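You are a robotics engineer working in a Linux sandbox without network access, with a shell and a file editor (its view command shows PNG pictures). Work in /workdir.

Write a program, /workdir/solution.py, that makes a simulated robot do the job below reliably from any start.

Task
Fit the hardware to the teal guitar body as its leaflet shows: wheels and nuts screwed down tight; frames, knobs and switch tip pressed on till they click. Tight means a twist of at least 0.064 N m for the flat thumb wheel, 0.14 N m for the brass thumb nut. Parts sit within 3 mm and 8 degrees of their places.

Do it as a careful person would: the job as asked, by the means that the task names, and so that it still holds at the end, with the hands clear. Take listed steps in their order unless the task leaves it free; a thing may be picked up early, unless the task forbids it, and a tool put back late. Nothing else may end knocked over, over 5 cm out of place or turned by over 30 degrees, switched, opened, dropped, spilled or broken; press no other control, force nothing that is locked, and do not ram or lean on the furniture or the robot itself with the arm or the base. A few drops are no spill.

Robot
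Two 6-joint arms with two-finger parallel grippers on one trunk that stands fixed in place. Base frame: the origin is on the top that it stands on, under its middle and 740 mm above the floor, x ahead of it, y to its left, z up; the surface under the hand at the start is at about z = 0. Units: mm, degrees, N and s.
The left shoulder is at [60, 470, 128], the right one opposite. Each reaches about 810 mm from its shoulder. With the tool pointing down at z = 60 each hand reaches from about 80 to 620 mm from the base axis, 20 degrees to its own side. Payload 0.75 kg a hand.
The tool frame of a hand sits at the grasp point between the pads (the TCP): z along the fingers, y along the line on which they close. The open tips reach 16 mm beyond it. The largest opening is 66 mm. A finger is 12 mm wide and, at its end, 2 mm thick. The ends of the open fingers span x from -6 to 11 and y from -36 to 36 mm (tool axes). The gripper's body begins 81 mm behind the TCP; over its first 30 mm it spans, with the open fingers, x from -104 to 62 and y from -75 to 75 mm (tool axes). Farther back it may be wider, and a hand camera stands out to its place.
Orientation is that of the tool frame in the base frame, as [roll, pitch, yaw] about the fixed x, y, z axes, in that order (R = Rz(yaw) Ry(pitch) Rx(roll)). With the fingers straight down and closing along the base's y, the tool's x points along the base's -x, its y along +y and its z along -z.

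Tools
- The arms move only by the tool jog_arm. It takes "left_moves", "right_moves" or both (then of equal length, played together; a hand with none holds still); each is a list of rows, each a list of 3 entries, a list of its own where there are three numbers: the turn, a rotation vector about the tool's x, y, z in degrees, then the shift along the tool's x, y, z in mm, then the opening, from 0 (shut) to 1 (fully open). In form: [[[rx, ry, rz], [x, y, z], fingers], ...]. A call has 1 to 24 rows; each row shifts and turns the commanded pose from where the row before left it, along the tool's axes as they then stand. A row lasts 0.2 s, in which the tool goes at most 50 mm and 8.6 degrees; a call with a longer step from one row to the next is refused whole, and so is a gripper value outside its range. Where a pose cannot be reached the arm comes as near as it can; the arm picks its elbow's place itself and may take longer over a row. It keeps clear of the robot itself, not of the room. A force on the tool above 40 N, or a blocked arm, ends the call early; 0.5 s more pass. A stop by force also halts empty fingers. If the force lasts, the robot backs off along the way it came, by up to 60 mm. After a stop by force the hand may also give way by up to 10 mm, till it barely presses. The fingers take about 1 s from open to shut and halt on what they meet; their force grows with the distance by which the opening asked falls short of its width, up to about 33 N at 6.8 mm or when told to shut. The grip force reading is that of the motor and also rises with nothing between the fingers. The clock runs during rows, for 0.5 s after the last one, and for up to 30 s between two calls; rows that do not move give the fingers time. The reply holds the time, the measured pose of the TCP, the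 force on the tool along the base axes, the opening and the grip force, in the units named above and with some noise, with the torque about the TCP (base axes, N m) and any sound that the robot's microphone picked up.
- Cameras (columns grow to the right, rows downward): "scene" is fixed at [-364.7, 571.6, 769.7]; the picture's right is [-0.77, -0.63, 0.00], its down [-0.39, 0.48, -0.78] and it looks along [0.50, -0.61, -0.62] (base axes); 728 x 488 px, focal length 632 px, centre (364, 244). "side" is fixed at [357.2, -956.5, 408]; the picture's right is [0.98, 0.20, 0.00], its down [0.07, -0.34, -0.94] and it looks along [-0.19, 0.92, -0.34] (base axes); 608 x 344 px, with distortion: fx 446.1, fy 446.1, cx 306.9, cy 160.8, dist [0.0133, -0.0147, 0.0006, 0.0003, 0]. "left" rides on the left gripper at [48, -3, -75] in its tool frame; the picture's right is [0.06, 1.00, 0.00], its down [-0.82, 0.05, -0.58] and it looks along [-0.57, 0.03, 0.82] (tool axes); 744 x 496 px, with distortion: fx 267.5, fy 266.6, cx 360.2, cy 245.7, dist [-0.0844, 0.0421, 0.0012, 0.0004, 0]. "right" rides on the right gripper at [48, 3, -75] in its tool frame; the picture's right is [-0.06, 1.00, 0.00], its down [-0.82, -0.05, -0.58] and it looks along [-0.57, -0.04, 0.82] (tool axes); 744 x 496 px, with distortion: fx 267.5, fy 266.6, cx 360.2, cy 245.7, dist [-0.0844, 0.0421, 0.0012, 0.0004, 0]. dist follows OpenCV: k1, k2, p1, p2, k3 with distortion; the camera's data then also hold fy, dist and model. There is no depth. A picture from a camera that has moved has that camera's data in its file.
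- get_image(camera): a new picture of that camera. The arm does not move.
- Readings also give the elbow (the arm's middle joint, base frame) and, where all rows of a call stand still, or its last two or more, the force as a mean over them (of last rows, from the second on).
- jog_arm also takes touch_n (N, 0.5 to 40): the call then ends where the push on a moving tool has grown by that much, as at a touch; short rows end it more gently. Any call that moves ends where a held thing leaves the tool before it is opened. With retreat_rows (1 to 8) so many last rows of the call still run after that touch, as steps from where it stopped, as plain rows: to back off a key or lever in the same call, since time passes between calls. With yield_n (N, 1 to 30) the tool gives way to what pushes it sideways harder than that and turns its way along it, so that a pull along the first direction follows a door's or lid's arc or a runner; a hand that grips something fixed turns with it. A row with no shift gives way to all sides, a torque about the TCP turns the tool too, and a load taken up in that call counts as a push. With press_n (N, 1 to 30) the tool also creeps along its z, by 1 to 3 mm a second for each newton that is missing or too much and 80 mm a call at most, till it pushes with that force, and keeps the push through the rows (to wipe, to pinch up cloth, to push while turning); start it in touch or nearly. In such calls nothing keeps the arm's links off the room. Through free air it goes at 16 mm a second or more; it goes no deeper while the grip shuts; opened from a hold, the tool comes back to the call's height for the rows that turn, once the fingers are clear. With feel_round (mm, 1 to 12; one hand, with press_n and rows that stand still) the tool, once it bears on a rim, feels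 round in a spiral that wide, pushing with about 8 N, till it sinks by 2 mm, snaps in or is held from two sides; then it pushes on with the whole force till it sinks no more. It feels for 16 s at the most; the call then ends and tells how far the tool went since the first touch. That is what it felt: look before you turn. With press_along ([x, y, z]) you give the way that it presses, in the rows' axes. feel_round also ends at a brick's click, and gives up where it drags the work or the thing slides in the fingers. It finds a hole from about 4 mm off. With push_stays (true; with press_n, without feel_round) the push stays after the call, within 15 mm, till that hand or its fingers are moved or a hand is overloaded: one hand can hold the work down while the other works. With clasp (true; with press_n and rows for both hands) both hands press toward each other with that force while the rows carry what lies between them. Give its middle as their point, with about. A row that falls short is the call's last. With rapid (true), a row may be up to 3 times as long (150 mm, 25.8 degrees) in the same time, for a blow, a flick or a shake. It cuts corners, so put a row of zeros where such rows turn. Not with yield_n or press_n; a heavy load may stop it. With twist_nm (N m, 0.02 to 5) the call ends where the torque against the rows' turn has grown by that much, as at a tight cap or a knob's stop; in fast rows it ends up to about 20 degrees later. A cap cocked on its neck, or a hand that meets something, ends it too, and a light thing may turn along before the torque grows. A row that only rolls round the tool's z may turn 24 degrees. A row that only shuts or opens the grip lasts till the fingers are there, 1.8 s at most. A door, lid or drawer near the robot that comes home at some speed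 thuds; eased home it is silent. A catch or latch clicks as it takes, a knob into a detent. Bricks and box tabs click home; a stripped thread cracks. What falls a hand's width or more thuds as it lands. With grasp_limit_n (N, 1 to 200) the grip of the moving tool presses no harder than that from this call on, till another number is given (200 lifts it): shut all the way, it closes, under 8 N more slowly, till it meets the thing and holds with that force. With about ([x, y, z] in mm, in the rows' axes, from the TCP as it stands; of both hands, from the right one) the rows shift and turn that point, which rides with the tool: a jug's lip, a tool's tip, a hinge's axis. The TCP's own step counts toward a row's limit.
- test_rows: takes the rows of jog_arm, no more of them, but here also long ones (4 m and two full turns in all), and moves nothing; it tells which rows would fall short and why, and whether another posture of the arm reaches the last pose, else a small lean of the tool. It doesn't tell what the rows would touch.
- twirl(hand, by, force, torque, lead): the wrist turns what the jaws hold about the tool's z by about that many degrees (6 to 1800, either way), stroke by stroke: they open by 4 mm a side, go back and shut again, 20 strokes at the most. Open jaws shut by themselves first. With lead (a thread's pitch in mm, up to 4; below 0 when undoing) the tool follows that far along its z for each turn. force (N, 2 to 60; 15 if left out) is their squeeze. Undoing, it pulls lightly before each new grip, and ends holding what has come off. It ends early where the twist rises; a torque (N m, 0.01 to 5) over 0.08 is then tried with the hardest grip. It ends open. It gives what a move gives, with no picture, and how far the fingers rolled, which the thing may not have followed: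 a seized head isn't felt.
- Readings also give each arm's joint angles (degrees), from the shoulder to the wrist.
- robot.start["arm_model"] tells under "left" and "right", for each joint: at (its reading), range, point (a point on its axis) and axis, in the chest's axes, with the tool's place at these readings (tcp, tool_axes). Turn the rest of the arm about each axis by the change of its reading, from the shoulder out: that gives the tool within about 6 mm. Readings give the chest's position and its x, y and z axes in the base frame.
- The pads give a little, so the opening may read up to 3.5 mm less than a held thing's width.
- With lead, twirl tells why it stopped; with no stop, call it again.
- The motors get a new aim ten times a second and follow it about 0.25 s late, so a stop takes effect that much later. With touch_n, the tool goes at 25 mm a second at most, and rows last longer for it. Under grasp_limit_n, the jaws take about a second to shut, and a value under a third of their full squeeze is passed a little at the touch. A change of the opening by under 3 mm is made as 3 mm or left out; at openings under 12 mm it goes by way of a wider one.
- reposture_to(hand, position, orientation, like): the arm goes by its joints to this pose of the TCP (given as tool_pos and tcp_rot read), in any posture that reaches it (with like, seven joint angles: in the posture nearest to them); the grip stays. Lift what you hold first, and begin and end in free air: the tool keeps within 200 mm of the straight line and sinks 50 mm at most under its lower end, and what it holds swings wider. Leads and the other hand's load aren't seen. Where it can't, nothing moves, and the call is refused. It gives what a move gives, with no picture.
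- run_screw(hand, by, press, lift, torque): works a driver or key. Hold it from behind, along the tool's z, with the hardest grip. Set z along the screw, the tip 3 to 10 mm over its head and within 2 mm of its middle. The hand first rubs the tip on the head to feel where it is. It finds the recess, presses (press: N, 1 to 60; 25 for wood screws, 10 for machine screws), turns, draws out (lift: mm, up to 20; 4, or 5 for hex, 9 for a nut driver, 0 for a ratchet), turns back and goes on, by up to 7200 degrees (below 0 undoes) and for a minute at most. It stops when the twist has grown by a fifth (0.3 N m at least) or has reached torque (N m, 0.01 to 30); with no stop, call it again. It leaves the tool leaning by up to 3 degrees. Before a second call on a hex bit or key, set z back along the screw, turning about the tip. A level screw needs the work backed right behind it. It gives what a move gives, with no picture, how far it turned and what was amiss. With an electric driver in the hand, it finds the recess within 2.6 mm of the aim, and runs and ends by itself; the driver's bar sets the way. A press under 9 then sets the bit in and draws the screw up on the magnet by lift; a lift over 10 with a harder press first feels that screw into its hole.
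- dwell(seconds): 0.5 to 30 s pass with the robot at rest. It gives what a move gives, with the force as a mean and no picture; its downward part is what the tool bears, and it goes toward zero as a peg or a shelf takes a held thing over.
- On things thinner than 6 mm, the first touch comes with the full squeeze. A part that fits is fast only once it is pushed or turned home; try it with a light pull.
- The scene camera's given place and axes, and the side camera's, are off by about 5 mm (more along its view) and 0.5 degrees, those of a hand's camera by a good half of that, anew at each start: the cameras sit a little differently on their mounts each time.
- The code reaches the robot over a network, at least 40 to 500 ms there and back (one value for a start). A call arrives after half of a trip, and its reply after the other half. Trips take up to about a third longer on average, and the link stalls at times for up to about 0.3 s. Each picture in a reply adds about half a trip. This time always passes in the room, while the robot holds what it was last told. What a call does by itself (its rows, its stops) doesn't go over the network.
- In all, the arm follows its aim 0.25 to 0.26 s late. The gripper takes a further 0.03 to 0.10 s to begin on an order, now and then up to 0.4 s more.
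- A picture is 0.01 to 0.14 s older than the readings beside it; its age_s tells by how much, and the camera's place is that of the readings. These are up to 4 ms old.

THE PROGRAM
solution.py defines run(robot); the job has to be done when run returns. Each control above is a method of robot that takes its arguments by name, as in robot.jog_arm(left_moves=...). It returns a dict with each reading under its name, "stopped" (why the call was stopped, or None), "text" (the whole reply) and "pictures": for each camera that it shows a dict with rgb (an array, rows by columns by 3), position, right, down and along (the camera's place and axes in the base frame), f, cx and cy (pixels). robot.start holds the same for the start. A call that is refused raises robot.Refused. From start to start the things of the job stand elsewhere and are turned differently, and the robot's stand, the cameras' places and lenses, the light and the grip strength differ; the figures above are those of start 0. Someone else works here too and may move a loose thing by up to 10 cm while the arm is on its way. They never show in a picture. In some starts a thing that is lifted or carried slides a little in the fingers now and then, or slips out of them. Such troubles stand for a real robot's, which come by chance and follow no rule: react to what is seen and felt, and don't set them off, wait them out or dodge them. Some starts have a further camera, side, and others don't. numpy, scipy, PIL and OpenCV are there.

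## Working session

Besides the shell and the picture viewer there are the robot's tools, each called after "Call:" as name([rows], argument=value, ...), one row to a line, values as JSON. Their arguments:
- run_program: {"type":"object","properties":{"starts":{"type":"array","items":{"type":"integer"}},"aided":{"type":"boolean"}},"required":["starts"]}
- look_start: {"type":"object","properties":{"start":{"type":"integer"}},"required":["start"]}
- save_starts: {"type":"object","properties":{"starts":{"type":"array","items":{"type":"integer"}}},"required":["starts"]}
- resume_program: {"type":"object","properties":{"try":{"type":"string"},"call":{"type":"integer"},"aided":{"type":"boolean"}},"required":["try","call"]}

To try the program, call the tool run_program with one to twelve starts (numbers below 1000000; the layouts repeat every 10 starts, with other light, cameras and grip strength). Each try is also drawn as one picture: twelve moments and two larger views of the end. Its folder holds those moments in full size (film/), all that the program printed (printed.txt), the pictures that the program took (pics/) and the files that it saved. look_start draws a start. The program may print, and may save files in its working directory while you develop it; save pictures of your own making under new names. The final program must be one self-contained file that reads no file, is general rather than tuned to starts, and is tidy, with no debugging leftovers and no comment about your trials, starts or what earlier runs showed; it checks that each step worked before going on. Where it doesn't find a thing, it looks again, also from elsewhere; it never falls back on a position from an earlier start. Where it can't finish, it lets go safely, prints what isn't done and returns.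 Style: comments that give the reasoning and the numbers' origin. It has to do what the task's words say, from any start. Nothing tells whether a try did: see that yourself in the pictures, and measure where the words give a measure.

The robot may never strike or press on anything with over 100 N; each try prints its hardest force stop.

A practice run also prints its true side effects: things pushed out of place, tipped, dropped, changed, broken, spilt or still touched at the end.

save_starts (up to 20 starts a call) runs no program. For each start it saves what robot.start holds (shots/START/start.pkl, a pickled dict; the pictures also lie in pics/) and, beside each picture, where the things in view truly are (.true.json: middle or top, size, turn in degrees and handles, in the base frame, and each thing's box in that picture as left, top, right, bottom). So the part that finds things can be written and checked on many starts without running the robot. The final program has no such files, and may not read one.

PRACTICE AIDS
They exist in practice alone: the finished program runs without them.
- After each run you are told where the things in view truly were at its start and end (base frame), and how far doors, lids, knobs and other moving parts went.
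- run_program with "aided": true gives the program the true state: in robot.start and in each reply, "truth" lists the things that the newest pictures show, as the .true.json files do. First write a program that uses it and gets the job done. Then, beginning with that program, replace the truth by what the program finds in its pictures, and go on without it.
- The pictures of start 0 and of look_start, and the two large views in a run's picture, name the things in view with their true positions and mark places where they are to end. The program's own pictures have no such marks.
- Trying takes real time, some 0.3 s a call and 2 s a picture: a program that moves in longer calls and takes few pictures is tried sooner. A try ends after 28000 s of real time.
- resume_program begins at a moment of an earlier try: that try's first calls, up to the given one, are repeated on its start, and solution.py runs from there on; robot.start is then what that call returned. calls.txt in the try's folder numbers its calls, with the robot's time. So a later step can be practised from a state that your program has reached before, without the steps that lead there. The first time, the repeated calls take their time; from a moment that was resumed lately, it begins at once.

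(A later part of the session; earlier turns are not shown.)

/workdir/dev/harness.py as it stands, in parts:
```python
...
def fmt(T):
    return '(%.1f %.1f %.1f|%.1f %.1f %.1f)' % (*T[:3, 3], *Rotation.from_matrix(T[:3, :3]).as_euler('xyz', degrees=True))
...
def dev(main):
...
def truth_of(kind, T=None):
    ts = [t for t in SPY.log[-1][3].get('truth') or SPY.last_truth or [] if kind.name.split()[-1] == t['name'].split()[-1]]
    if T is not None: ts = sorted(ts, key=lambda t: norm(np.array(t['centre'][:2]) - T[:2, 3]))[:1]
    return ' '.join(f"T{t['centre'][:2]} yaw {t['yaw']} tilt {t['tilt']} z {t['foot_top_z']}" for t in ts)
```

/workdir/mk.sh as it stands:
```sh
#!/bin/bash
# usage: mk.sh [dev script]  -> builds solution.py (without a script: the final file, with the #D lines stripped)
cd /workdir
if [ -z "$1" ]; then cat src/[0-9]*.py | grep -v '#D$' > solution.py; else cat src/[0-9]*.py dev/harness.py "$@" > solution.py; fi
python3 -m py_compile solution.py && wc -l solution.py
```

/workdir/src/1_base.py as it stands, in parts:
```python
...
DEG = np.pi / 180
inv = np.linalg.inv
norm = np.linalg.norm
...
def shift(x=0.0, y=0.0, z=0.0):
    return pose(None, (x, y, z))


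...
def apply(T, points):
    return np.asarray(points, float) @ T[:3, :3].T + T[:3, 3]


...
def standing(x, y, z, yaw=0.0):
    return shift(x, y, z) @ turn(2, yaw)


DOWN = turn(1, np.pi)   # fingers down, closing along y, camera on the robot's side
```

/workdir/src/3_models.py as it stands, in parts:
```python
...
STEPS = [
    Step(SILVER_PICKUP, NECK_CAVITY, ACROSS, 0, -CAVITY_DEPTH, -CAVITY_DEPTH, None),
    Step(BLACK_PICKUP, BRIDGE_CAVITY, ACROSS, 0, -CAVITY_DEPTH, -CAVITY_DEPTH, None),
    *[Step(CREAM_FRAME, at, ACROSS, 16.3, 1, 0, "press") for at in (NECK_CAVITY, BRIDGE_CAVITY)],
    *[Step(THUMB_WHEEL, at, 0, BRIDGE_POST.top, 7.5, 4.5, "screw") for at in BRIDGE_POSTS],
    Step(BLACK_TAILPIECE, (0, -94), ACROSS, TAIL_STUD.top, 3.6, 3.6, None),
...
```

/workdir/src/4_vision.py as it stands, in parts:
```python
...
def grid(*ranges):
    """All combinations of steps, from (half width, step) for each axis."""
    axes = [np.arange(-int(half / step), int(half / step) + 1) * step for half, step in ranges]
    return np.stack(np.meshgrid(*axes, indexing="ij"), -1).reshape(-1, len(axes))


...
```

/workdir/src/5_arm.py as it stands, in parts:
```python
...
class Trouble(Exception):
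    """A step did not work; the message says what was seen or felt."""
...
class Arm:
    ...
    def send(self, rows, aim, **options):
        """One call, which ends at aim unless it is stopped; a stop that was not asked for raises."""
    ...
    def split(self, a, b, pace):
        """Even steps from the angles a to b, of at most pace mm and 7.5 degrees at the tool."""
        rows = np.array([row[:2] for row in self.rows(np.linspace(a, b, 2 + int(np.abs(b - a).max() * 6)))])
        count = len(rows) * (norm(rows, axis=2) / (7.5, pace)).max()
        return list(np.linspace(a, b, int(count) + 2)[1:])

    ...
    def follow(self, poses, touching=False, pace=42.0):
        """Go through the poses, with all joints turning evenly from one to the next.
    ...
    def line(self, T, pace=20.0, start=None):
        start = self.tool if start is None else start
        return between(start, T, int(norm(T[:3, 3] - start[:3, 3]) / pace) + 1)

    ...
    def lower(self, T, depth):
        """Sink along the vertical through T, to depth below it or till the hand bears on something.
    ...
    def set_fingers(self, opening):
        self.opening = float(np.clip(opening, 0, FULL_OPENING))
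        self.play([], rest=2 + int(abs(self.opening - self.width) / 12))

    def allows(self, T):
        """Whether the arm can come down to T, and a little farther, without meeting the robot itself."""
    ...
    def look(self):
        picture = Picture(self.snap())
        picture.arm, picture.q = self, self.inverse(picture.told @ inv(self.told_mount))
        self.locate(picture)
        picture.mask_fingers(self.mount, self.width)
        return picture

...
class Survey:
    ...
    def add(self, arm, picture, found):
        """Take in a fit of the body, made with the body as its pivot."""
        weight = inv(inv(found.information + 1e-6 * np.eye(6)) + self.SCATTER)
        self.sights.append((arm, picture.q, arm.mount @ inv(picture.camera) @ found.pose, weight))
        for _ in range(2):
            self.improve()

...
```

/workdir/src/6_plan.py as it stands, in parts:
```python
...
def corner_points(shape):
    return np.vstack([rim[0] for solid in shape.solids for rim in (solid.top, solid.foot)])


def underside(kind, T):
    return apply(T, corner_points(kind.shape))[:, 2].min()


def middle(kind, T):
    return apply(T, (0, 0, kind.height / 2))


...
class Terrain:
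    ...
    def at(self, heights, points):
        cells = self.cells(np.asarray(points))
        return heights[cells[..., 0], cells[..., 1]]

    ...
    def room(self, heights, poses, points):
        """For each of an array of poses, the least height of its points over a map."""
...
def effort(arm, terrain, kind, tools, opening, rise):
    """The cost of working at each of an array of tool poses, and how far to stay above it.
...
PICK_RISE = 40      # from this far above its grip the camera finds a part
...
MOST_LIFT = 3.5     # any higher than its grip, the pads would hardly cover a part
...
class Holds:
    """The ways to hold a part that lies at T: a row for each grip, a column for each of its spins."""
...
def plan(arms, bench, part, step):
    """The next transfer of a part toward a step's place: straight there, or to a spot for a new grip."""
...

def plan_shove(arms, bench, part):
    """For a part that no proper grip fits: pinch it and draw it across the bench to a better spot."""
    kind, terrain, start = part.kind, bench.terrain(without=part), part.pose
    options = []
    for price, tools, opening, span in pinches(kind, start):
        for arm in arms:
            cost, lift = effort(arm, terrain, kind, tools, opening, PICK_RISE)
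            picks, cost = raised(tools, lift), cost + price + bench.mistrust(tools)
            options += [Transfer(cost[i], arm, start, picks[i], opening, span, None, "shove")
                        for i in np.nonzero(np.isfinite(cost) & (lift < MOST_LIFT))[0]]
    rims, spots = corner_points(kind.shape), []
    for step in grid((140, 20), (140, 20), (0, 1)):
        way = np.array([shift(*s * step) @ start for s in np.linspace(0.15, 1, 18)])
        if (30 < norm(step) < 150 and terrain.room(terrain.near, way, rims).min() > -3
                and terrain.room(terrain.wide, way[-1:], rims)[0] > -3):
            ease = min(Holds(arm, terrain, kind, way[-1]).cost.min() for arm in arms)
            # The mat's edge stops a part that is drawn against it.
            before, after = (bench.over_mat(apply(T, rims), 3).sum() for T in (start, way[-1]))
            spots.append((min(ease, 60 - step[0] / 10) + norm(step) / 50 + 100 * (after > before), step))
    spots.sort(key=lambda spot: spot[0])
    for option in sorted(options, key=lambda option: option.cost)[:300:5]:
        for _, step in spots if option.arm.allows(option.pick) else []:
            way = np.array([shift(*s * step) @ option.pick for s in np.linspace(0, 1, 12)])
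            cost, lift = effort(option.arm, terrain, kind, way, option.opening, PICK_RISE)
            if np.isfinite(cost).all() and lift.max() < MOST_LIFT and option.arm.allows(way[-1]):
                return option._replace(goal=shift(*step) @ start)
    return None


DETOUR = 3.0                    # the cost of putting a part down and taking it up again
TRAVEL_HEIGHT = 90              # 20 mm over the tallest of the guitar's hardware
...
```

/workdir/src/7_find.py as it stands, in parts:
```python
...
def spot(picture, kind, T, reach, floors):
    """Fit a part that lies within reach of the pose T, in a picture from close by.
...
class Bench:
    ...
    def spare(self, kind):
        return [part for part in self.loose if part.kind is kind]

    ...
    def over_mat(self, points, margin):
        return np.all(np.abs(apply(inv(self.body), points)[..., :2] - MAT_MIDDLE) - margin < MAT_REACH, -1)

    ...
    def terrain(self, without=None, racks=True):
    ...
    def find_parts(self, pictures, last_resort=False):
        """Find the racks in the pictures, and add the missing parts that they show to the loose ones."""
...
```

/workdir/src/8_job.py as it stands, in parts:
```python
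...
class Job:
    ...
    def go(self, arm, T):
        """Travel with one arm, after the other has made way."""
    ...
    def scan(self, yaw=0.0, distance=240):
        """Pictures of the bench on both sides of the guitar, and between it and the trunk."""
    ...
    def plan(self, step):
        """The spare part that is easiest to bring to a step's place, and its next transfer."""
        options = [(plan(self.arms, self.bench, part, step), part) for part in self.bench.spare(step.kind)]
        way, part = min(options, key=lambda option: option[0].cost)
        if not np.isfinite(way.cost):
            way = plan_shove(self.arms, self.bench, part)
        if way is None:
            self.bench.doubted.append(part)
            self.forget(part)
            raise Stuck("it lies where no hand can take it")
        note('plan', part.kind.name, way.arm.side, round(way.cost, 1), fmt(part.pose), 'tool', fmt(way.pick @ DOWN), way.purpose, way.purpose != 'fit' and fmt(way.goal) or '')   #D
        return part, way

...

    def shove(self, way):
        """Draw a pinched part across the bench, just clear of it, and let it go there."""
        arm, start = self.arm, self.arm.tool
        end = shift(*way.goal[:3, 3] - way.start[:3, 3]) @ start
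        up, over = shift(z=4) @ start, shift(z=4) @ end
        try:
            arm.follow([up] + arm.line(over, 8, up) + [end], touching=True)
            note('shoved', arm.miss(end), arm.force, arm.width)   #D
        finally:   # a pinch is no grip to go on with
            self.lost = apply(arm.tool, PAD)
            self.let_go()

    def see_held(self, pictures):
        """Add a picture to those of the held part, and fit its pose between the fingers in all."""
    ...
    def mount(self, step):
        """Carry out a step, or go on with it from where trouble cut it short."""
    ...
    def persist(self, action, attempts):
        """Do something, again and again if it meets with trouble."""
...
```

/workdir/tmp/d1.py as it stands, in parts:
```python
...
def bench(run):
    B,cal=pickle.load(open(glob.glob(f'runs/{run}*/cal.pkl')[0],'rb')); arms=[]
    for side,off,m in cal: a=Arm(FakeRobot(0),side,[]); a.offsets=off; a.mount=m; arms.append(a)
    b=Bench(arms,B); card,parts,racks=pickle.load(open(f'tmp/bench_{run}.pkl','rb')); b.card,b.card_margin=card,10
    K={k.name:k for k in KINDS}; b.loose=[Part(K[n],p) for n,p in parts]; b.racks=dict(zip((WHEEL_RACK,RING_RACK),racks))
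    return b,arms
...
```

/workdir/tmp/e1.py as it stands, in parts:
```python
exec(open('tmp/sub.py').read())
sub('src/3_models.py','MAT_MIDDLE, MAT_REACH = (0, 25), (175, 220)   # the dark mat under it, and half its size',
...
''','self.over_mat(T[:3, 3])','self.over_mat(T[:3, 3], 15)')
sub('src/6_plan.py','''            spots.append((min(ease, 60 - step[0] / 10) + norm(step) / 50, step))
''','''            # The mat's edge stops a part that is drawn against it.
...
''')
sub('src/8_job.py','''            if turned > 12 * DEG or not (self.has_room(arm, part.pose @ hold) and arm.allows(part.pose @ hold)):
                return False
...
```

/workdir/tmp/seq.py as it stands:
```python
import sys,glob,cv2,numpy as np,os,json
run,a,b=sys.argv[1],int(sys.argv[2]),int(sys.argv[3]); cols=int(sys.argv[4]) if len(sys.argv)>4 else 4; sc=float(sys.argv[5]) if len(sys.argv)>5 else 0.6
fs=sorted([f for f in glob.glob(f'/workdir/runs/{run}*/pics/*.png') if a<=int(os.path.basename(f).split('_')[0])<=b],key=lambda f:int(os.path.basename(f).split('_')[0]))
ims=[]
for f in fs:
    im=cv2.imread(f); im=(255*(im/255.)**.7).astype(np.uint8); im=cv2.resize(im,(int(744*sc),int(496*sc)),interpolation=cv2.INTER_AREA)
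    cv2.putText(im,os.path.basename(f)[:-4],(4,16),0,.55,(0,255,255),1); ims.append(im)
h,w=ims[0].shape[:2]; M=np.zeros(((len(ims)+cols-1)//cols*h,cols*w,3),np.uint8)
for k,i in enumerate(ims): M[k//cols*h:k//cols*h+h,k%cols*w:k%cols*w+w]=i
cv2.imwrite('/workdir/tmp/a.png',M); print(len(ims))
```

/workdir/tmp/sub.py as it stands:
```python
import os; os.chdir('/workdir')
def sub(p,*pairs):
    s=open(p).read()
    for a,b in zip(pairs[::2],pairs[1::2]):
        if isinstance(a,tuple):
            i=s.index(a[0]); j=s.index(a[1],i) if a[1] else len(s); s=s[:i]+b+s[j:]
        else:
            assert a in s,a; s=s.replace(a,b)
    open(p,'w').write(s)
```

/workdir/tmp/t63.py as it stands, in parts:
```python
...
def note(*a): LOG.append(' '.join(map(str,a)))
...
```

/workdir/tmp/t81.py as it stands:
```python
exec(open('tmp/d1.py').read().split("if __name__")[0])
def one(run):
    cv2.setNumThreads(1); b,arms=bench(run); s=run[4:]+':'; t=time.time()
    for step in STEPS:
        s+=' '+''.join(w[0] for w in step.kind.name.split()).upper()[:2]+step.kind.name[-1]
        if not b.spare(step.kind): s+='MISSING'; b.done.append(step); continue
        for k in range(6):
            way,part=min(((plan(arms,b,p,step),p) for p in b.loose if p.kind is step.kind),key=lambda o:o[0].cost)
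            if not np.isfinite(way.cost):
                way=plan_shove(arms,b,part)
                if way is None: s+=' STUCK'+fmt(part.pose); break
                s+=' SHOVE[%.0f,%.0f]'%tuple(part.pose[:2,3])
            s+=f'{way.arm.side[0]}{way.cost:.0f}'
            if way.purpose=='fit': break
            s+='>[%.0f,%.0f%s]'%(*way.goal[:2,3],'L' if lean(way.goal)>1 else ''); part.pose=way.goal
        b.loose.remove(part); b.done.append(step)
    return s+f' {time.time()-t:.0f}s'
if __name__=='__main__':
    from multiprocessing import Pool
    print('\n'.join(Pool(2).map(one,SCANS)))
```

View /workdir/tmp/a.png

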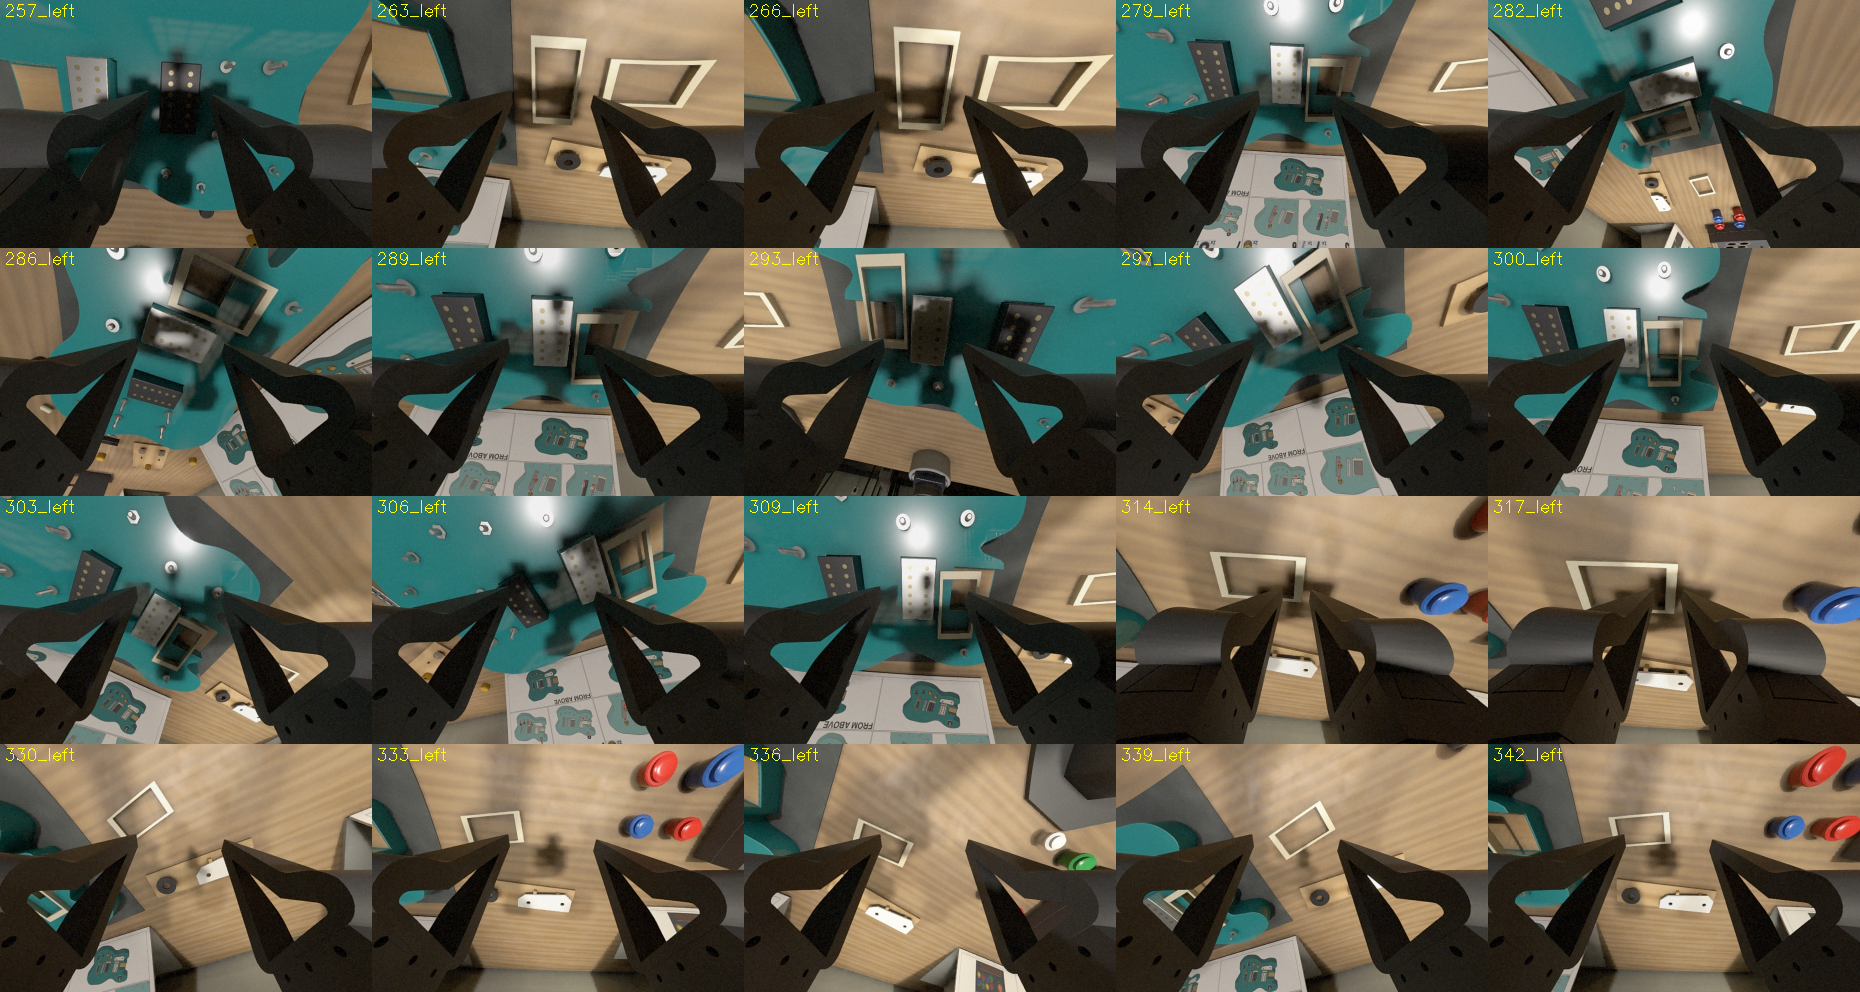

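```bash
cd /workdir; ls runs/035_start167/pics | grep png | sed 's/.png//' | sort -n | awk -F_ '$1>342 && $1<900' | tr '\n' ' '; python3 tmp/seq.py 035_start167 343 450 6 0.42
```

```text
347_left 350_left 362_left 365_left 369_left 372_left 375_left 378_left 381_left 384_left 388_left 391_left 396_right 399_right 402_right 406_right 409_right 412_right 415_right 418_right 421_right 424_right 427_right 430_right 433_right 436_right 440_right 443_right 446_right 449_right 454_left 457_left 460_left 463_left 466_left 469_left 473_left 476_left 479_left 482_left 485_left 488_left 491_left 495_left 498_left 501_left 504_left 507_left 510_left 513_left 516_left 519_left 522_left 525_left 528_left 531_left 537_right 540_right 543_right 546_right 549_right 552_right 555_right 558_right 561_right 564_right 567_right 571_right 574_right 578_left 581_left 590_left 592_left 594_left 615_right 618_right 621_right 624_right 627_right 630_right 633_right 636_right 639_right 642_right 645_right 649_right 652_right 655_right 658_right 661_right 664_right 667_right 672_left 675_left 678_left 681_left 684_left 687_left 690_left 693_left 696_left 700_left 703_left 706_left 709_left 712_left 715_left 718_left 721_left 724_left 727_left 730_left 734_left 737_left 740_left 743_left 746_left 749_left 754_right 757_right 760_right 763_right 766_right 769_right 772_right 775_right 778_right 782_right 785_right 788_right 791_right 796_right 799_right 802_right 805_right 808_right 812_right 815_right 818_right 821_right 824_right 827_right 830_right 833_right 836_right 839_right 842_right 845_right 848_right 853_left 856_left 859_left 862_left 865_left 868_left 871_left 874_left 878_left 881_left 884_left 887_left 890_left 893_left 896_left 899_left 30
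```

View /workdir/tmp/a.png

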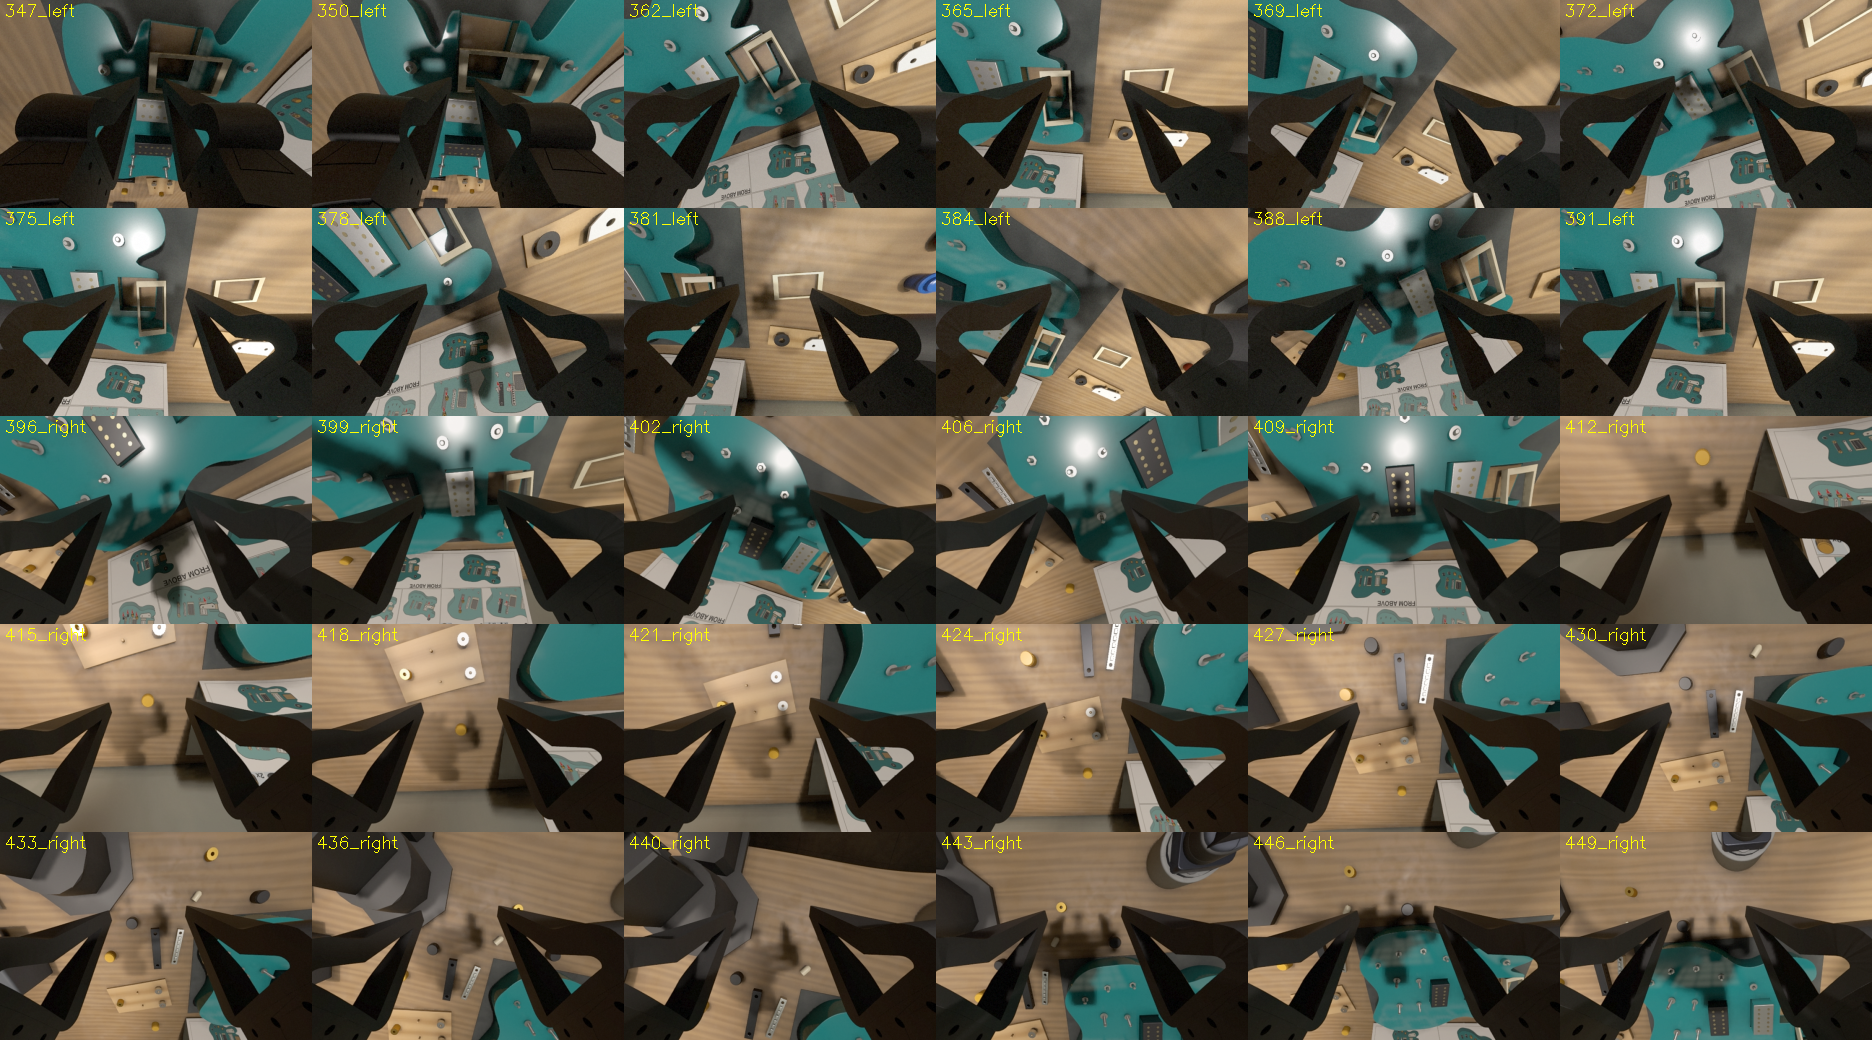

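```bash
cd /workdir; cat dev/drop.py; echo -----; cat dev/tumble.py; echo -----; cat dev/all.py; echo ----; cat tmp/t73.py; echo ----; sed -n 1,37p dev/harness.py; sed -n 52,90p dev/harness.py; grep -l "left the tool\|not between" runs/0{25,26,27,28,29,32}*/notes.txt | while read f; do echo $f; grep "=====\|left the tool\|not between" $f | grep -B1 "TROUBLE" | cut -c1-90; done
```

```text
# recovery test: every step's part is let fall once on the way up
def main(robot):
    job = Job(robot); dropped = set(); align = job.align
    seed = int(abs(robot.start['right_tool_pos'][0]) * 10 + abs(robot.start['left_force'][0]) * 10)
    def dropping(step):
        i = STEPS.index(step)
        if i not in dropped and i not in (2, 4, 8, 13, 15):
            dropped.add(i); arm = job.arm; h = (0, 70)[(seed + i) % 2]
            if h and arm.reaches(shift(z=h) @ arm.tool): arm.move(shift(z=h) @ arm.tool)
            arm.set_fingers(job.span + 8); arm.set_fingers(0); arm.look()
            note('DROP', 30 + h, fmt(arm.tool), truth_of(step.kind, arm.tool))
            raise Trouble('dropped')
        return align(step)
    job.align = dropping
    try:
        job.persist(job.survey, 3)
        job.persist(lambda: job.bench.find_parts(job.scan()), 3)
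        for step in STEPS:
            try: job.persist(lambda: job.mount(step), 6)
            except Trouble as t:
                note('FAILED', t); print('failed', STEPS.index(step), t)
                job.persist(job.withdraw, 3)
                job.bench.done.append(step); job.placed, job.thread, job.lost = False, None, None
        job.persist(job.withdraw, 3)
    finally:
        if job.bench: pickle.dump((job.bench.body, [(a.side, a.offsets, a.mount) for a in job.arms]), open('cal.pkl', 'wb'))
run = dev(main)
-----
# recovery test: the pickups are let fall from a rolled hand
def main(robot):
    job = Job(robot); dropped = set(); align = job.align
    seed = int(abs(robot.start['right_tool_pos'][0]) * 10 + abs(robot.start['left_force'][0]) * 10)
    def dropping(step):
        i = STEPS.index(step)
        if i not in dropped:
            dropped.add(i); arm = job.arm; h = (40, 70)[(seed + i) % 2]; T0 = shift(z=h + 20) @ arm.tool
            c = shift(*apply(arm.tool, PAD)); ax = (arm.tool @ job.grip)[:3, 1]
            for a in (58, -58, 50, -50):
                T = shift(z=h) @ c @ from_vector(np.r_[0, 0, 0, ax * a * DEG]) @ inv(c) @ arm.tool
                if job.has_room(arm, T) and arm.allows(T): break
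            else: T = shift(z=70) @ arm.tool
            try: arm.move(shift(z=h) @ arm.tool); arm.move(T)
            except Trouble: pass
            arm.set_fingers(66)
            try: arm.move(shift(z=25) @ arm.tool); arm.move(T0)
            except Trouble: pass
            arm.set_fingers(0); arm.look()
            note('DROP', 30 + h, fmt(arm.tool), truth_of(step.kind, arm.tool))
            raise Trouble('dropped')
        return align(step)
    job.align = dropping
    try:
        job.persist(job.survey, 3)
        job.persist(lambda: job.bench.find_parts(job.scan()), 3)
        for step in STEPS[:2]:
            try: job.persist(lambda: job.mount(step), 14)
            except Trouble as t:
                note('FAILED', t); print('failed', STEPS.index(step), t)
                job.persist(job.withdraw, 3)
                job.bench.done.append(step); job.placed, job.thread, job.lost = False, None, None
        job.persist(job.withdraw, 3)
    finally:
        if job.bench: pickle.dump((job.bench.body, [(a.side, a.offsets, a.mount) for a in job.arms]), open('cal.pkl', 'wb'))
run = dev(main)
-----
def main(robot):
    job = Job(robot)
    try: job.run()
    finally:
        if job.bench: pickle.dump((job.bench.body, [(a.side, a.offsets, a.mount) for a in job.arms]), open('cal.pkl', 'wb'))
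run = dev(main)
----
exec(open('tmp/t52.py').read().split("CASES=")[0])
import io,contextlib
ims=[]
for run,n,kind in [('033_start148',176,SILVER_PICKUP),('033_start148',209,SILVER_PICKUP),('033_start149',201,SILVER_PICKUP),('033_start149',231,SILVER_PICKUP),('033_start149',422,SILVER_PICKUP),('033_start149',470,SILVER_PICKUP),
   ('033_start150',320,BLACK_PICKUP),('033_start150',367,BLACK_PICKUP),('033_start150',398,BLACK_PICKUP),('033_start150',413,BLACK_PICKUP),('033_start151',244,BLACK_PICKUP),('033_start151',281,BLACK_PICKUP)]:
    P,B,arms=seekset(run,n)
    T={}
    for k in pickle.load(open(f'runs/{run}/kept.pkl','rb')):
        if k['n']<=n:
            for t in k['truth'] or []: T[(t['name'],tuple(t['centre']) if 'frame' in t['name'] else 0)]=t
    b=Bench(list(arms.values()),B); b.card,b.card_margin=standing(523,40,0,0),10
    L=[l for l in open(f'runs/{run}/notes.txt') if l.startswith(f'[{n}] seek')][0]
    for t in T.values():
        if 'frame' in t['name']: b.loose.append(Part(CREAM_FRAME,standing(*t['centre'][:2],0,t['yaw']*DEG)))
    if kind is BLACK_PICKUP: b.done=STEPS[:1]
    else: t=T[('black pickup',0)]; b.loose.append(Part(BLACK_PICKUP,standing(*t['centre'][:2],0,t['yaw']*DEG)))
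    b.racks={WHEEL_RACK:standing(380,-360,0,np.pi/2),RING_RACK:standing(470,300,0,np.pi/2)}
    b.fallen[kind]=100; m=Mosaic(P); t0=time.time(); note=lambda *a:0
    for odd in (False,True):
        if b.missing(kind)>0: b.find_kind(kind,m,odd,0.68)
    t=T[(kind.name,0)]
    print(run,n,'%.0fs'%(time.time()-t0),'true',t['centre'],t['yaw'],t['foot_top_z'],'found',[(np.round(middle(kind,p.pose)),'z-axis',np.round(p.pose[:3,2],1)) for p in b.spare(kind)])
    for p in b.spare(kind):
        _,s,fits=appraise(P,PICKUP,p.pose); print('      ',round(s,2),round(pole_support(fits),2))
        ims+=[cv2.resize(overlay(q,[(PICKUP,f.pose)],str(n),2),(200,200)) for q,f in fits]+[np.zeros((200,200,3),np.uint8)]*(4-len(fits))
mont(ims,8)
----


# ================================================================ DEV ONLY
import pickle, time, traceback, os
np.set_printoptions(precision=2, suppress=True, linewidth=220)
class Spy:
    def __init__(s, robot):
        s._r = robot; s.start = robot.start; s.Refused = robot.Refused; s.log = []; s.n = 0; s.truth = {}; s.notes = open('notes.txt', 'w')
        s.take(robot.start)
    def take(s, r):
        s.last_truth = r.get('truth')
    def __getattr__(s, name):
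        f = getattr(s._r, name)
        def g(**k):
            t = time.time()
            try: r = f(**k)
            except s.Refused as e:
                s.n += 1; note('REFUSED', name, e); raise
            s.n += 1
            if name == 'get_image': s.take(r)
            s.log.append((s.n, name, k, {a: b for a, b in r.items() if a != 'pictures'} if isinstance(r, dict) else r))
            if name != 'get_image' and 'every row is in reach' not in r['text']:
                txt = r['text'] if isinstance(r, dict) else str(r)
                ex = [l for l in txt.split('\n') if l and not l.startswith(('left_', 'right_', 'chest', 'clock', 'stops so far')) and 'joints allow' not in l]
                if ex or r.get('stopped'): note('  <', name if name != 'jog_arm' else '', *(f'{a}={np.round(b, 2) if a != "hand" else b}' for a, b in k.items() if not a.endswith('moves')), short(' | '.join(ex) or str(r.get('stopped'))))
            return r
        return g
SPY = None
def short(t):
    for a, b in (('; the commanded pose is now the measured one', ' [cmd=meas]'), ("; the commanded pose now lies on the row's line, as far along as the tool got", ' [cmd on line]'), ('stopped in row', 'row'), (' (right hand)', ''), (' (left hand)', ''), ('tool went since the first touch', 'went'), ('the force on the tool changed by as much as was asked', 'touch'), ('the torque grew by the amount asked', 'twist'), ('it sank and bears again, or is held from two sides', 'sank')): t = t.replace(a, b)
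    return t[:400]
def note(*a):
    print(f'[{SPY.n}]' if SPY else '', *a, file=SPY.notes if SPY else None, flush=True)
def fmt(T):
    return '(%.1f %.1f %.1f|%.1f %.1f %.1f)' % (*T[:3, 3], *Rotation.from_matrix(T[:3, :3]).as_euler('xyz', degrees=True))
def fv(T):
    v = to_vector(T); return '(%.2f %.2f %.2f|%.2f %.2f %.2f)' % (*v[:3], *(v[3:] / DEG))
def dev(main):
    def run(robot):
        global SPY
        SPY = Spy(robot); t = time.time(); c = time.process_time()
        try: main(SPY)
        except Exception: note(traceback.format_exc()); print(traceback.format_exc()[-700:])
        finally:
            note('real %.0f cpu %.0f' % (time.time() - t, time.process_time() - c))
            pickle.dump(SPY.log, open('log.pkl', 'wb')); pickle.dump(KEPT, open('kept.pkl', 'wb'))
    return run

def crop(p, items, at, name, size=360, **extra):
    keep(p, name, **extra); r = max(75, 1.25 * np.abs(p.pixels(apply(items[0][1], corner_points(items[0][0]))) - p.pixels(np.array([at]))).max()) if items else 110
    uv = p.pixels(np.array([at]))[0]; z = size / 2 / r
    M = np.array([[z, 0, z * (r - uv[0])], [0, z, z * (r - uv[1])]])
    im = cv2.warpAffine((255 * (p.lens['rgb'] / 255) ** .7).astype(np.uint8)[:, :, ::-1], M, (size, size), flags=cv2.INTER_CUBIC)
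    for k, (shape, T) in enumerate(items[:2]):
        pts, _ = visible_edges(p, shape, T, [it for j, it in enumerate(items) if j != k])
        for u, v in p.pixels(apply(T, pts)) @ M[:, :2].T + M[:, 2]: cv2.circle(im, (int(u * 8), int(v * 8)), 6, [(0, 0, 255), (255, 0, 255)][k], -1, cv2.LINE_AA, 3)
    cv2.putText(im, f'{SPY.n} {name}', (3, 14), 0, .5, (0, 255, 255), 1); cv2.imwrite(f'c_{SPY.n:04d}.jpg', im, [1, 90])
def truth_of(kind, T=None):
    ts = [t for t in SPY.log[-1][3].get('truth') or SPY.last_truth or [] if kind.name.split()[-1] == t['name'].split()[-1]]
    if T is not None: ts = sorted(ts, key=lambda t: norm(np.array(t['centre'][:2]) - T[:2, 3]))[:1]
    return ' '.join(f"T{t['centre'][:2]} yaw {t['yaw']} tilt {t['tilt']} z {t['foot_top_z']}" for t in ts)
runs/025_start73/notes.txt
[604]   <  row 5: the held thing left the tool [cmd=meas]
[604] TROUBLE stopped in row 5 (right hand): the held thing left the tool
runs/026_start75/notes.txt
[1012] ===== 12 switch tip  
[1281] TROUBLE it is not between the fingers
--
[1325] ===== 12 switch tip  
[1463] TROUBLE it is not between the fingers
[1467] ===== 12 switch tip  
[1494] TROUBLE it is not between the fingers
[1498] ===== 12 switch tip  
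[1524] TROUBLE it is not between the fingers
runs/026_start80/notes.txt
[1028] ===== 12 switch tip  
[1043] TROUBLE it is not between the fingers
runs/026_start82/notes.txt
[777] ===== 12 switch tip  
[898] TROUBLE it is not between the fingers
[902] ===== 12 switch tip  
[927] TROUBLE it is not between the fingers
[931] ===== 12 switch tip  
[1023] TROUBLE it is not between the fingers
[1027] ===== 12 switch tip  
[1052] TROUBLE it is not between the fingers
runs/026_start89/notes.txt
[172]   <  heard: thud | row 6: the held thing left the tool [cmd=meas]
[172] TROUBLE stopped in row 6 (left hand): the held thing left the tool
runs/027_start89/notes.txt
[506]   <  row 5: the held thing left the tool [cmd=meas]
[506] TROUBLE stopped in row 5 (right hand): the held thing left the tool
runs/028_start100/notes.txt
[144]   <  row 5: the held thing left the tool [cmd=meas]
[144] TROUBLE stopped in row 5 (left hand): the held thing left the tool
runs/028_start101/notes.txt
[509]   <  row 4: the held thing left the tool [cmd=meas]
[509] TROUBLE stopped in row 4 (right hand): the held thing left the tool
runs/028_start103/notes.txt
[810] ===== 12 switch tip  
[845] TROUBLE it is not between the fingers
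runs/029_start112/notes.txt
[180]   <  row 5: the held thing left the tool [cmd=meas]
[180] TROUBLE stopped in row 5 (left hand): the held thing left the tool
runs/032_start140/notes.txt
[716]   <  row 4: the held thing left the tool [cmd=meas]
[716] TROUBLE stopped in row 4 (right hand): the held thing left the tool
runs/032_start142/notes.txt
[179]   <  row 5: the held thing left the tool [cmd=meas]
[179] TROUBLE stopped in row 5 (left hand): the held thing left the tool
--
[211]   <  row 9: the held thing left the tool [cmd=meas]
[211] TROUBLE stopped in row 9 (left hand): the held thing left the tool
```

```bash
cd /workdir; cat > tmp/e2.py <<'E'
exec(open('tmp/sub.py').read())
sub('src/6_plan.py',('def plan_shove(','    kind, terrain, start = part.kind'),'''def on_guitar(kind, T):
    """Whether a part lies on the guitar: the racks are lower than this, and its neck pocket is higher."""
    return underside(kind, T) > 20


def shoves(bench, terrain, kind, T):
    """The ways to move a pinched part from T: arrays of displacements, each with a cost."""
    rims = corner_points(kind.shape)
    if on_guitar(kind, T):   # it would tip over an edge, so it is lifted down to the bench
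        down = shift(*-middle(kind, T)[:2], -underside(kind, T))
        for x, y, yaw in grid((180, 60), (420, 60), (90 * DEG, 45 * DEG)):
            move = standing(x + 330, y, 0, yaw) @ down
            if not terrain.at(terrain.wide, apply(move @ T, 1.3 * rims)).any():
                yield move[None], abs(yaw)
        return
    for step in grid((140, 20), (140, 20), (0, 1)):
        way = np.array([shift(*s * step) for s in np.linspace(0, 1, 21)])
        if (30 < norm(step) < 150 and terrain.room(terrain.near, way[3:] @ T, rims).min() > -3
                and terrain.room(terrain.wide, way[-1:] @ T, rims)[0] > -3):
            # The mat's edge stops a part that is drawn against it.
            before, after = (bench.over_mat(apply(move @ T, rims), 3).sum() for move in way[[0, -1]])
            yield way, norm(step) / 50 + 100 * (after > before)


def plan_shove(arms, bench, part):
    """For a part that no proper grip fits: pinch it and move it to a better spot."""
''',('    rims, spots = corner_points(kind.shape), []','    return None\n\n\nDETOUR'),'''    spots = []
    for way, price in shoves(bench, terrain, kind, start):
        ease = min(Holds(arm, terrain, kind, way[-1] @ start).cost.min() for arm in arms)
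        # If it cannot be taken there either, it had best get away from the trunk.
        spots.append((min(ease, 70 - (way[-1] @ start)[0, 3] / 10) + price, way))
    spots.sort(key=lambda spot: spot[0])
    for option in sorted(options, key=lambda option: option.cost)[:300:5]:
        for _, way in spots if option.arm.allows(option.pick) else []:
            tools = way @ option.pick
            cost, lift = effort(option.arm, terrain, kind, tools, option.opening, PICK_RISE)
            if np.isfinite(cost).all() and lift.max() < MOST_LIFT and option.arm.allows(tools[-1]):
                return option._replace(goal=way[-1] @ start)
''')
sub('src/8_job.py','''        options = [(plan(self.arms, self.bench, part, step), part) for part in self.bench.spare(step.kind)]
''','''        # One that has fallen on the guitar comes first, as it may be in the way of its twin.
        parts = self.bench.spare(step.kind)
        parts = [part for part in parts if on_guitar(part.kind, part.pose)] or parts
        options = [(plan(self.arms, self.bench, part, step), part) for part in parts]
''',('    def shove(self, way):',"            note('shoved'"),'''    def shove(self, way):
        """Draw a pinched part across the bench, just clear of it, or lift it off the guitar."""
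        arm, start = self.arm, self.arm.tool
        end = way.goal @ inv(way.start) @ start
        up, over = shift(z=4) @ start, shift(z=4) @ end
        try:
            if on_guitar(self.held, way.start):
                arm.move(shift(z=30) @ start, 8)
                self.go(arm, shift(z=25) @ end)
                arm.lower(end, 12)
            else:
                arm.follow([up] + arm.line(over, 8, up) + [end], touching=True)
''')
E
python3 tmp/e2.py; cat > dev/fall.py <<'E'
# recovery test: every step's part is let fall once, at a random moment of its carry
def main(robot):
    job = Job(robot); dropped = set(); go = job.go; now = [None]
    rng = np.random.default_rng(int(abs(robot.start['right_tool_pos'][0]) * 10 + abs(robot.start['left_force'][0]) * 1000))
    def going(arm, T):
        i = STEPS.index(now[0]) if now[0] else None
        if not job.held or i in dropped or i not in WHICH: return go(arm, T)
        dropped.add(i)
        def play(aims, rest=1, pace=42.0):
            del arm.play
            steps = [arm.aim]
            for aim in aims: steps += arm.split(steps[-1], aim, pace)
            k = int(rng.uniform(0.35, 1.0) * len(steps)); steps = steps[:max(k, 4)]
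            if len(steps) > 25: arm.send(arm.rows(steps[:-24]), steps[-25]); steps = steps[-25:]
            rows = arm.rows(steps)
            for r in rows[-2:]: r[2] = min((job.span + 10) / 66, 1)
            arm.opening = min(job.span + 10, 66)
            arm.send(rows, steps[-1]); arm.set_fingers(0); arm.look()
            note('DROP', fmt(arm.tool @ DOWN), truth_of(now[0].kind, arm.tool))
            raise Trouble('dropped')
        arm.play = play
        return go(arm, T)
    job.go = going
    try:
        job.persist(job.survey, 3)
        job.persist(lambda: job.bench.find_parts(job.scan()), 3)
        for step in STEPS[:max(WHICH) + 1]:
            now[0] = step
            try: job.persist(lambda: job.mount(step), 6)
            except Trouble as t:
                note('FAILED', t); print('failed', STEPS.index(step), t)
                now[0] = None; job.persist(job.withdraw, 3)
                job.bench.done.append(step); job.placed, job.thread, job.lost = False, None, None
                if STOP: break
        job.persist(job.withdraw, 3)
    finally:
        if job.bench: pickle.dump((job.bench.body, [(a.side, a.offsets, a.mount) for a in job.arms]), open('cal.pkl', 'wb'))
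WHICH = range(17); STOP = False
run = dev(main)
E
./mk.sh dev/fall.py; time python3 tmp/t81.py
```

```text
2614 solution.py
start0: SPpl2 BPpl2 PFel1 PFel3 TWlr1 TWlr1 Ter2 Ber0 TNtr0 TNtr1 SRgl0 Pdl0 STpr20>[515,-411L]r17>[450,-360]r6>[150,0]l2 BKbr0 BKbr1 GKbr0 GKbr1 8s
start11: SPpl0 BPpl2 PFel1 PFel4 TWlr1 TWlr1 Ter0 Be SHOVE[139,-21]r4>[159,39]l8>[150,0]r1 TNtr4>[510,-420]r0 TNtr5>[510,-420]r0 SRgl0 Pdl0 STpr16>[510,-420]r5>[210,0]l2 BKbr0 BKbr0 GKbr0 GKbr5>[510,-420]r0 26s
start2: SPpl0 BPpl2 PFel1 PFer8>[270,-420]r1 TWlr1 TWlr1 Ter0 Ber3 TNtr0 TNtr1 SRgl1 Pdl0 STpr18>[510,-420]r6>[150,0]l2 BKbr0 BKbr1 GKbr0 GKbr0 6s
start13: SPpl0 BPpl3 PFel1 PFel3 TWlr1 TWlr1 Ter0 Ber5 TNtr1 TNtr1 SRgl0 Pdl0 STp SHOVE[319,-393]r1>[279,-393L]r20>[515,-411L]r17>[270,-420]r6>[150,0]l2 BKbr8>[510,-420]r0 BKbr8>[510,-420]r0 GKbr0 GKbr1 19s
start4: SPpl0 BPpl2 PFel1 PFel3 TWlr1 TWlr1 Ter0 Ber0 TNtr0 TNtr1 SRgl0 Pdl0 STpr17>[330,-360]r6>[150,-60]l2 BKbr0 BKbr1 GKbr0 GKbr3 6s
start15: SPpl0 BPpl2 PFel1 PFel3 TWlr1 TWlr1 Ter0 Be SHOVE[130,-141]r2>[150,-201]r0 TNtr4 TNtr6>[510,-360]r0 SRgl0 Pdl0 STpr21>[160,-0L]l16>[400,240L]l11>[270,300]l0 BKbr0 BKbr0 GKbr0 GKbr0 16s
start6: SPpl0 BPpl4 PFel3 PFer11>[210,-300]r1 TWlr1 TWlr1 Ter0 Be SHOVE[89,-129]r6>[129,-189]r1 TNtr0 TNtr4>[510,-360]r0 SRgl0 Pdl0 STpMISSING BKbr0 BKbr7>[330,-300]r0 GKbr0 GKbr0 12s
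start17: SPpl0 BPp SHOVE[27,145]l9>[127,245]l2 PFel1 PFel3 TWlr1 TWlr1 Ter0 Ber0 TNtr0 TNtr5>[510,-360]r0 SRgl1 Pdl0 STpr20>[505,-411L]r17>[330,-420]r6>[150,60]l1 BKbr0 BKbr1 GKbr0 GKbr1 16s
start8: SPpl9>[450,240]l0 BPp SHOVE[98,298]l2>[138,278]l2 PFel1 PFel3 TWlr1 TWlr1 Ter0 Ber1 TNtr0 TNtr1 SRgl0 Pdl0 STpr29>[510,-430L]r17>[450,-360]r6>[150,0]l1 BKbr0 BKbr2 GKbr1 GKbr9>[450,-360]r0 16s
start19: SPp SHOVE[61,273]l3>[121,273]l0 BPpl4 PFel1 PFel3 TWlr1 TWlr1 Ter1 Ber0 TNtr0 TNtr0 SRgl2 Pdl0 STp SHOVE[98,-369]r5>[158,-329L]r17>[450,-360]r5>[150,0]l1 BKbr0 BKbr0 GKbr0 GKbr0 7s
real	1m11.823s
user	2m12.221s
sys	0m1.498s
```

```bash
cd /workdir; df -h /workdir | tail -1; du -sh runs; ls -la runs/031_start13*/kept.pkl; cat tmp/t52.py | head -20
```

```text
/dev/vda        252G   30G   52G  37% /
29G	runs
-rw-r--r-- 1 agent agent 242738808 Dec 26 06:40 runs/031_start130/kept.pkl
-rw-r--r-- 1 agent agent 271543803 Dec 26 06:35 runs/031_start131/kept.pkl
-rw-r--r-- 1 agent agent 202282670 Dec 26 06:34 runs/031_start133/kept.pkl
-rw-r--r-- 1 agent agent 205742633 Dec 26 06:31 runs/031_start134/kept.pkl
-rw-r--r-- 1 agent agent 256596135 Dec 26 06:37 runs/031_start135/kept.pkl
-rw-r--r-- 1 agent agent 579779613 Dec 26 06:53 runs/031_start136/kept.pkl
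-rw-r--r-- 1 agent agent 249689148 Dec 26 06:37 runs/031_start137/kept.pkl
-rw-r--r-- 1 agent agent 368514196 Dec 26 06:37 runs/031_start139/kept.pkl
exec(open('tmp/ld.py').read())
def seekset(run,n):
    B,cal=pickle.load(open(f'runs/{run}/cal.pkl','rb')); arms={}
    for side,off,m in cal: a=arms[side]=Arm(FakeRobot(2),side,[]); a.offsets=off; a.mount=m
    K=[k for k in pickle.load(open(f'runs/{run}/kept.pkl','rb')) if k['tag']=='seek' and k['n']==n]
    return [picof(k) for k in K],B,arms
CASES=[('030_start130',1805,BLACK_KNOB,(145,-141),8),('030_start133',1027,THUMB_NUT,(314,-411),18),('030_start133',1643,BLACK_KNOB,(508,-333),-147),
('030_start133',1945,GOLD_KNOB,(83,-159),-80),('030_start135',1604,BLACK_KNOB,(209,-261),-148),('030_start136',1634,BLACK_KNOB,(328,-283),-140)]
if __name__=='__main__':
  ims=[]
  for run,n,kind,at,yaw in CASES:
    P,B,arms=seekset(run,n); best=None
    for y in range(0,360,15):
      for dx,dy in grid((10,10),(10,10)):
        T=standing(at[0]+dx,at[1]+dy,0,y*DEG)@lying(kind); r=appraise(P,kind.shape,T)
        if best is None or r[1]>best[1]: best=r
    T,s,fits=best; print(run,kind.name,fmt(T),round(s/kind.clarity,2),[round(f.support,2) for _,f in fits],colour_gap(kind,fits))
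    m=Mosaic(P); c=m.matches(kind.shape,lying(kind),2*np.pi,lambda at: np.ones(len(at),bool),40)
    print('   ',[(i,fmt(x)) for i,x in enumerate(c) if norm(middle(kind,x)-middle(kind,T))<15])
    for p,f in fits: ims.append(cv2.resize(overlay(p,[(kind.shape,f.pose)],'',3),(280,280)))
```

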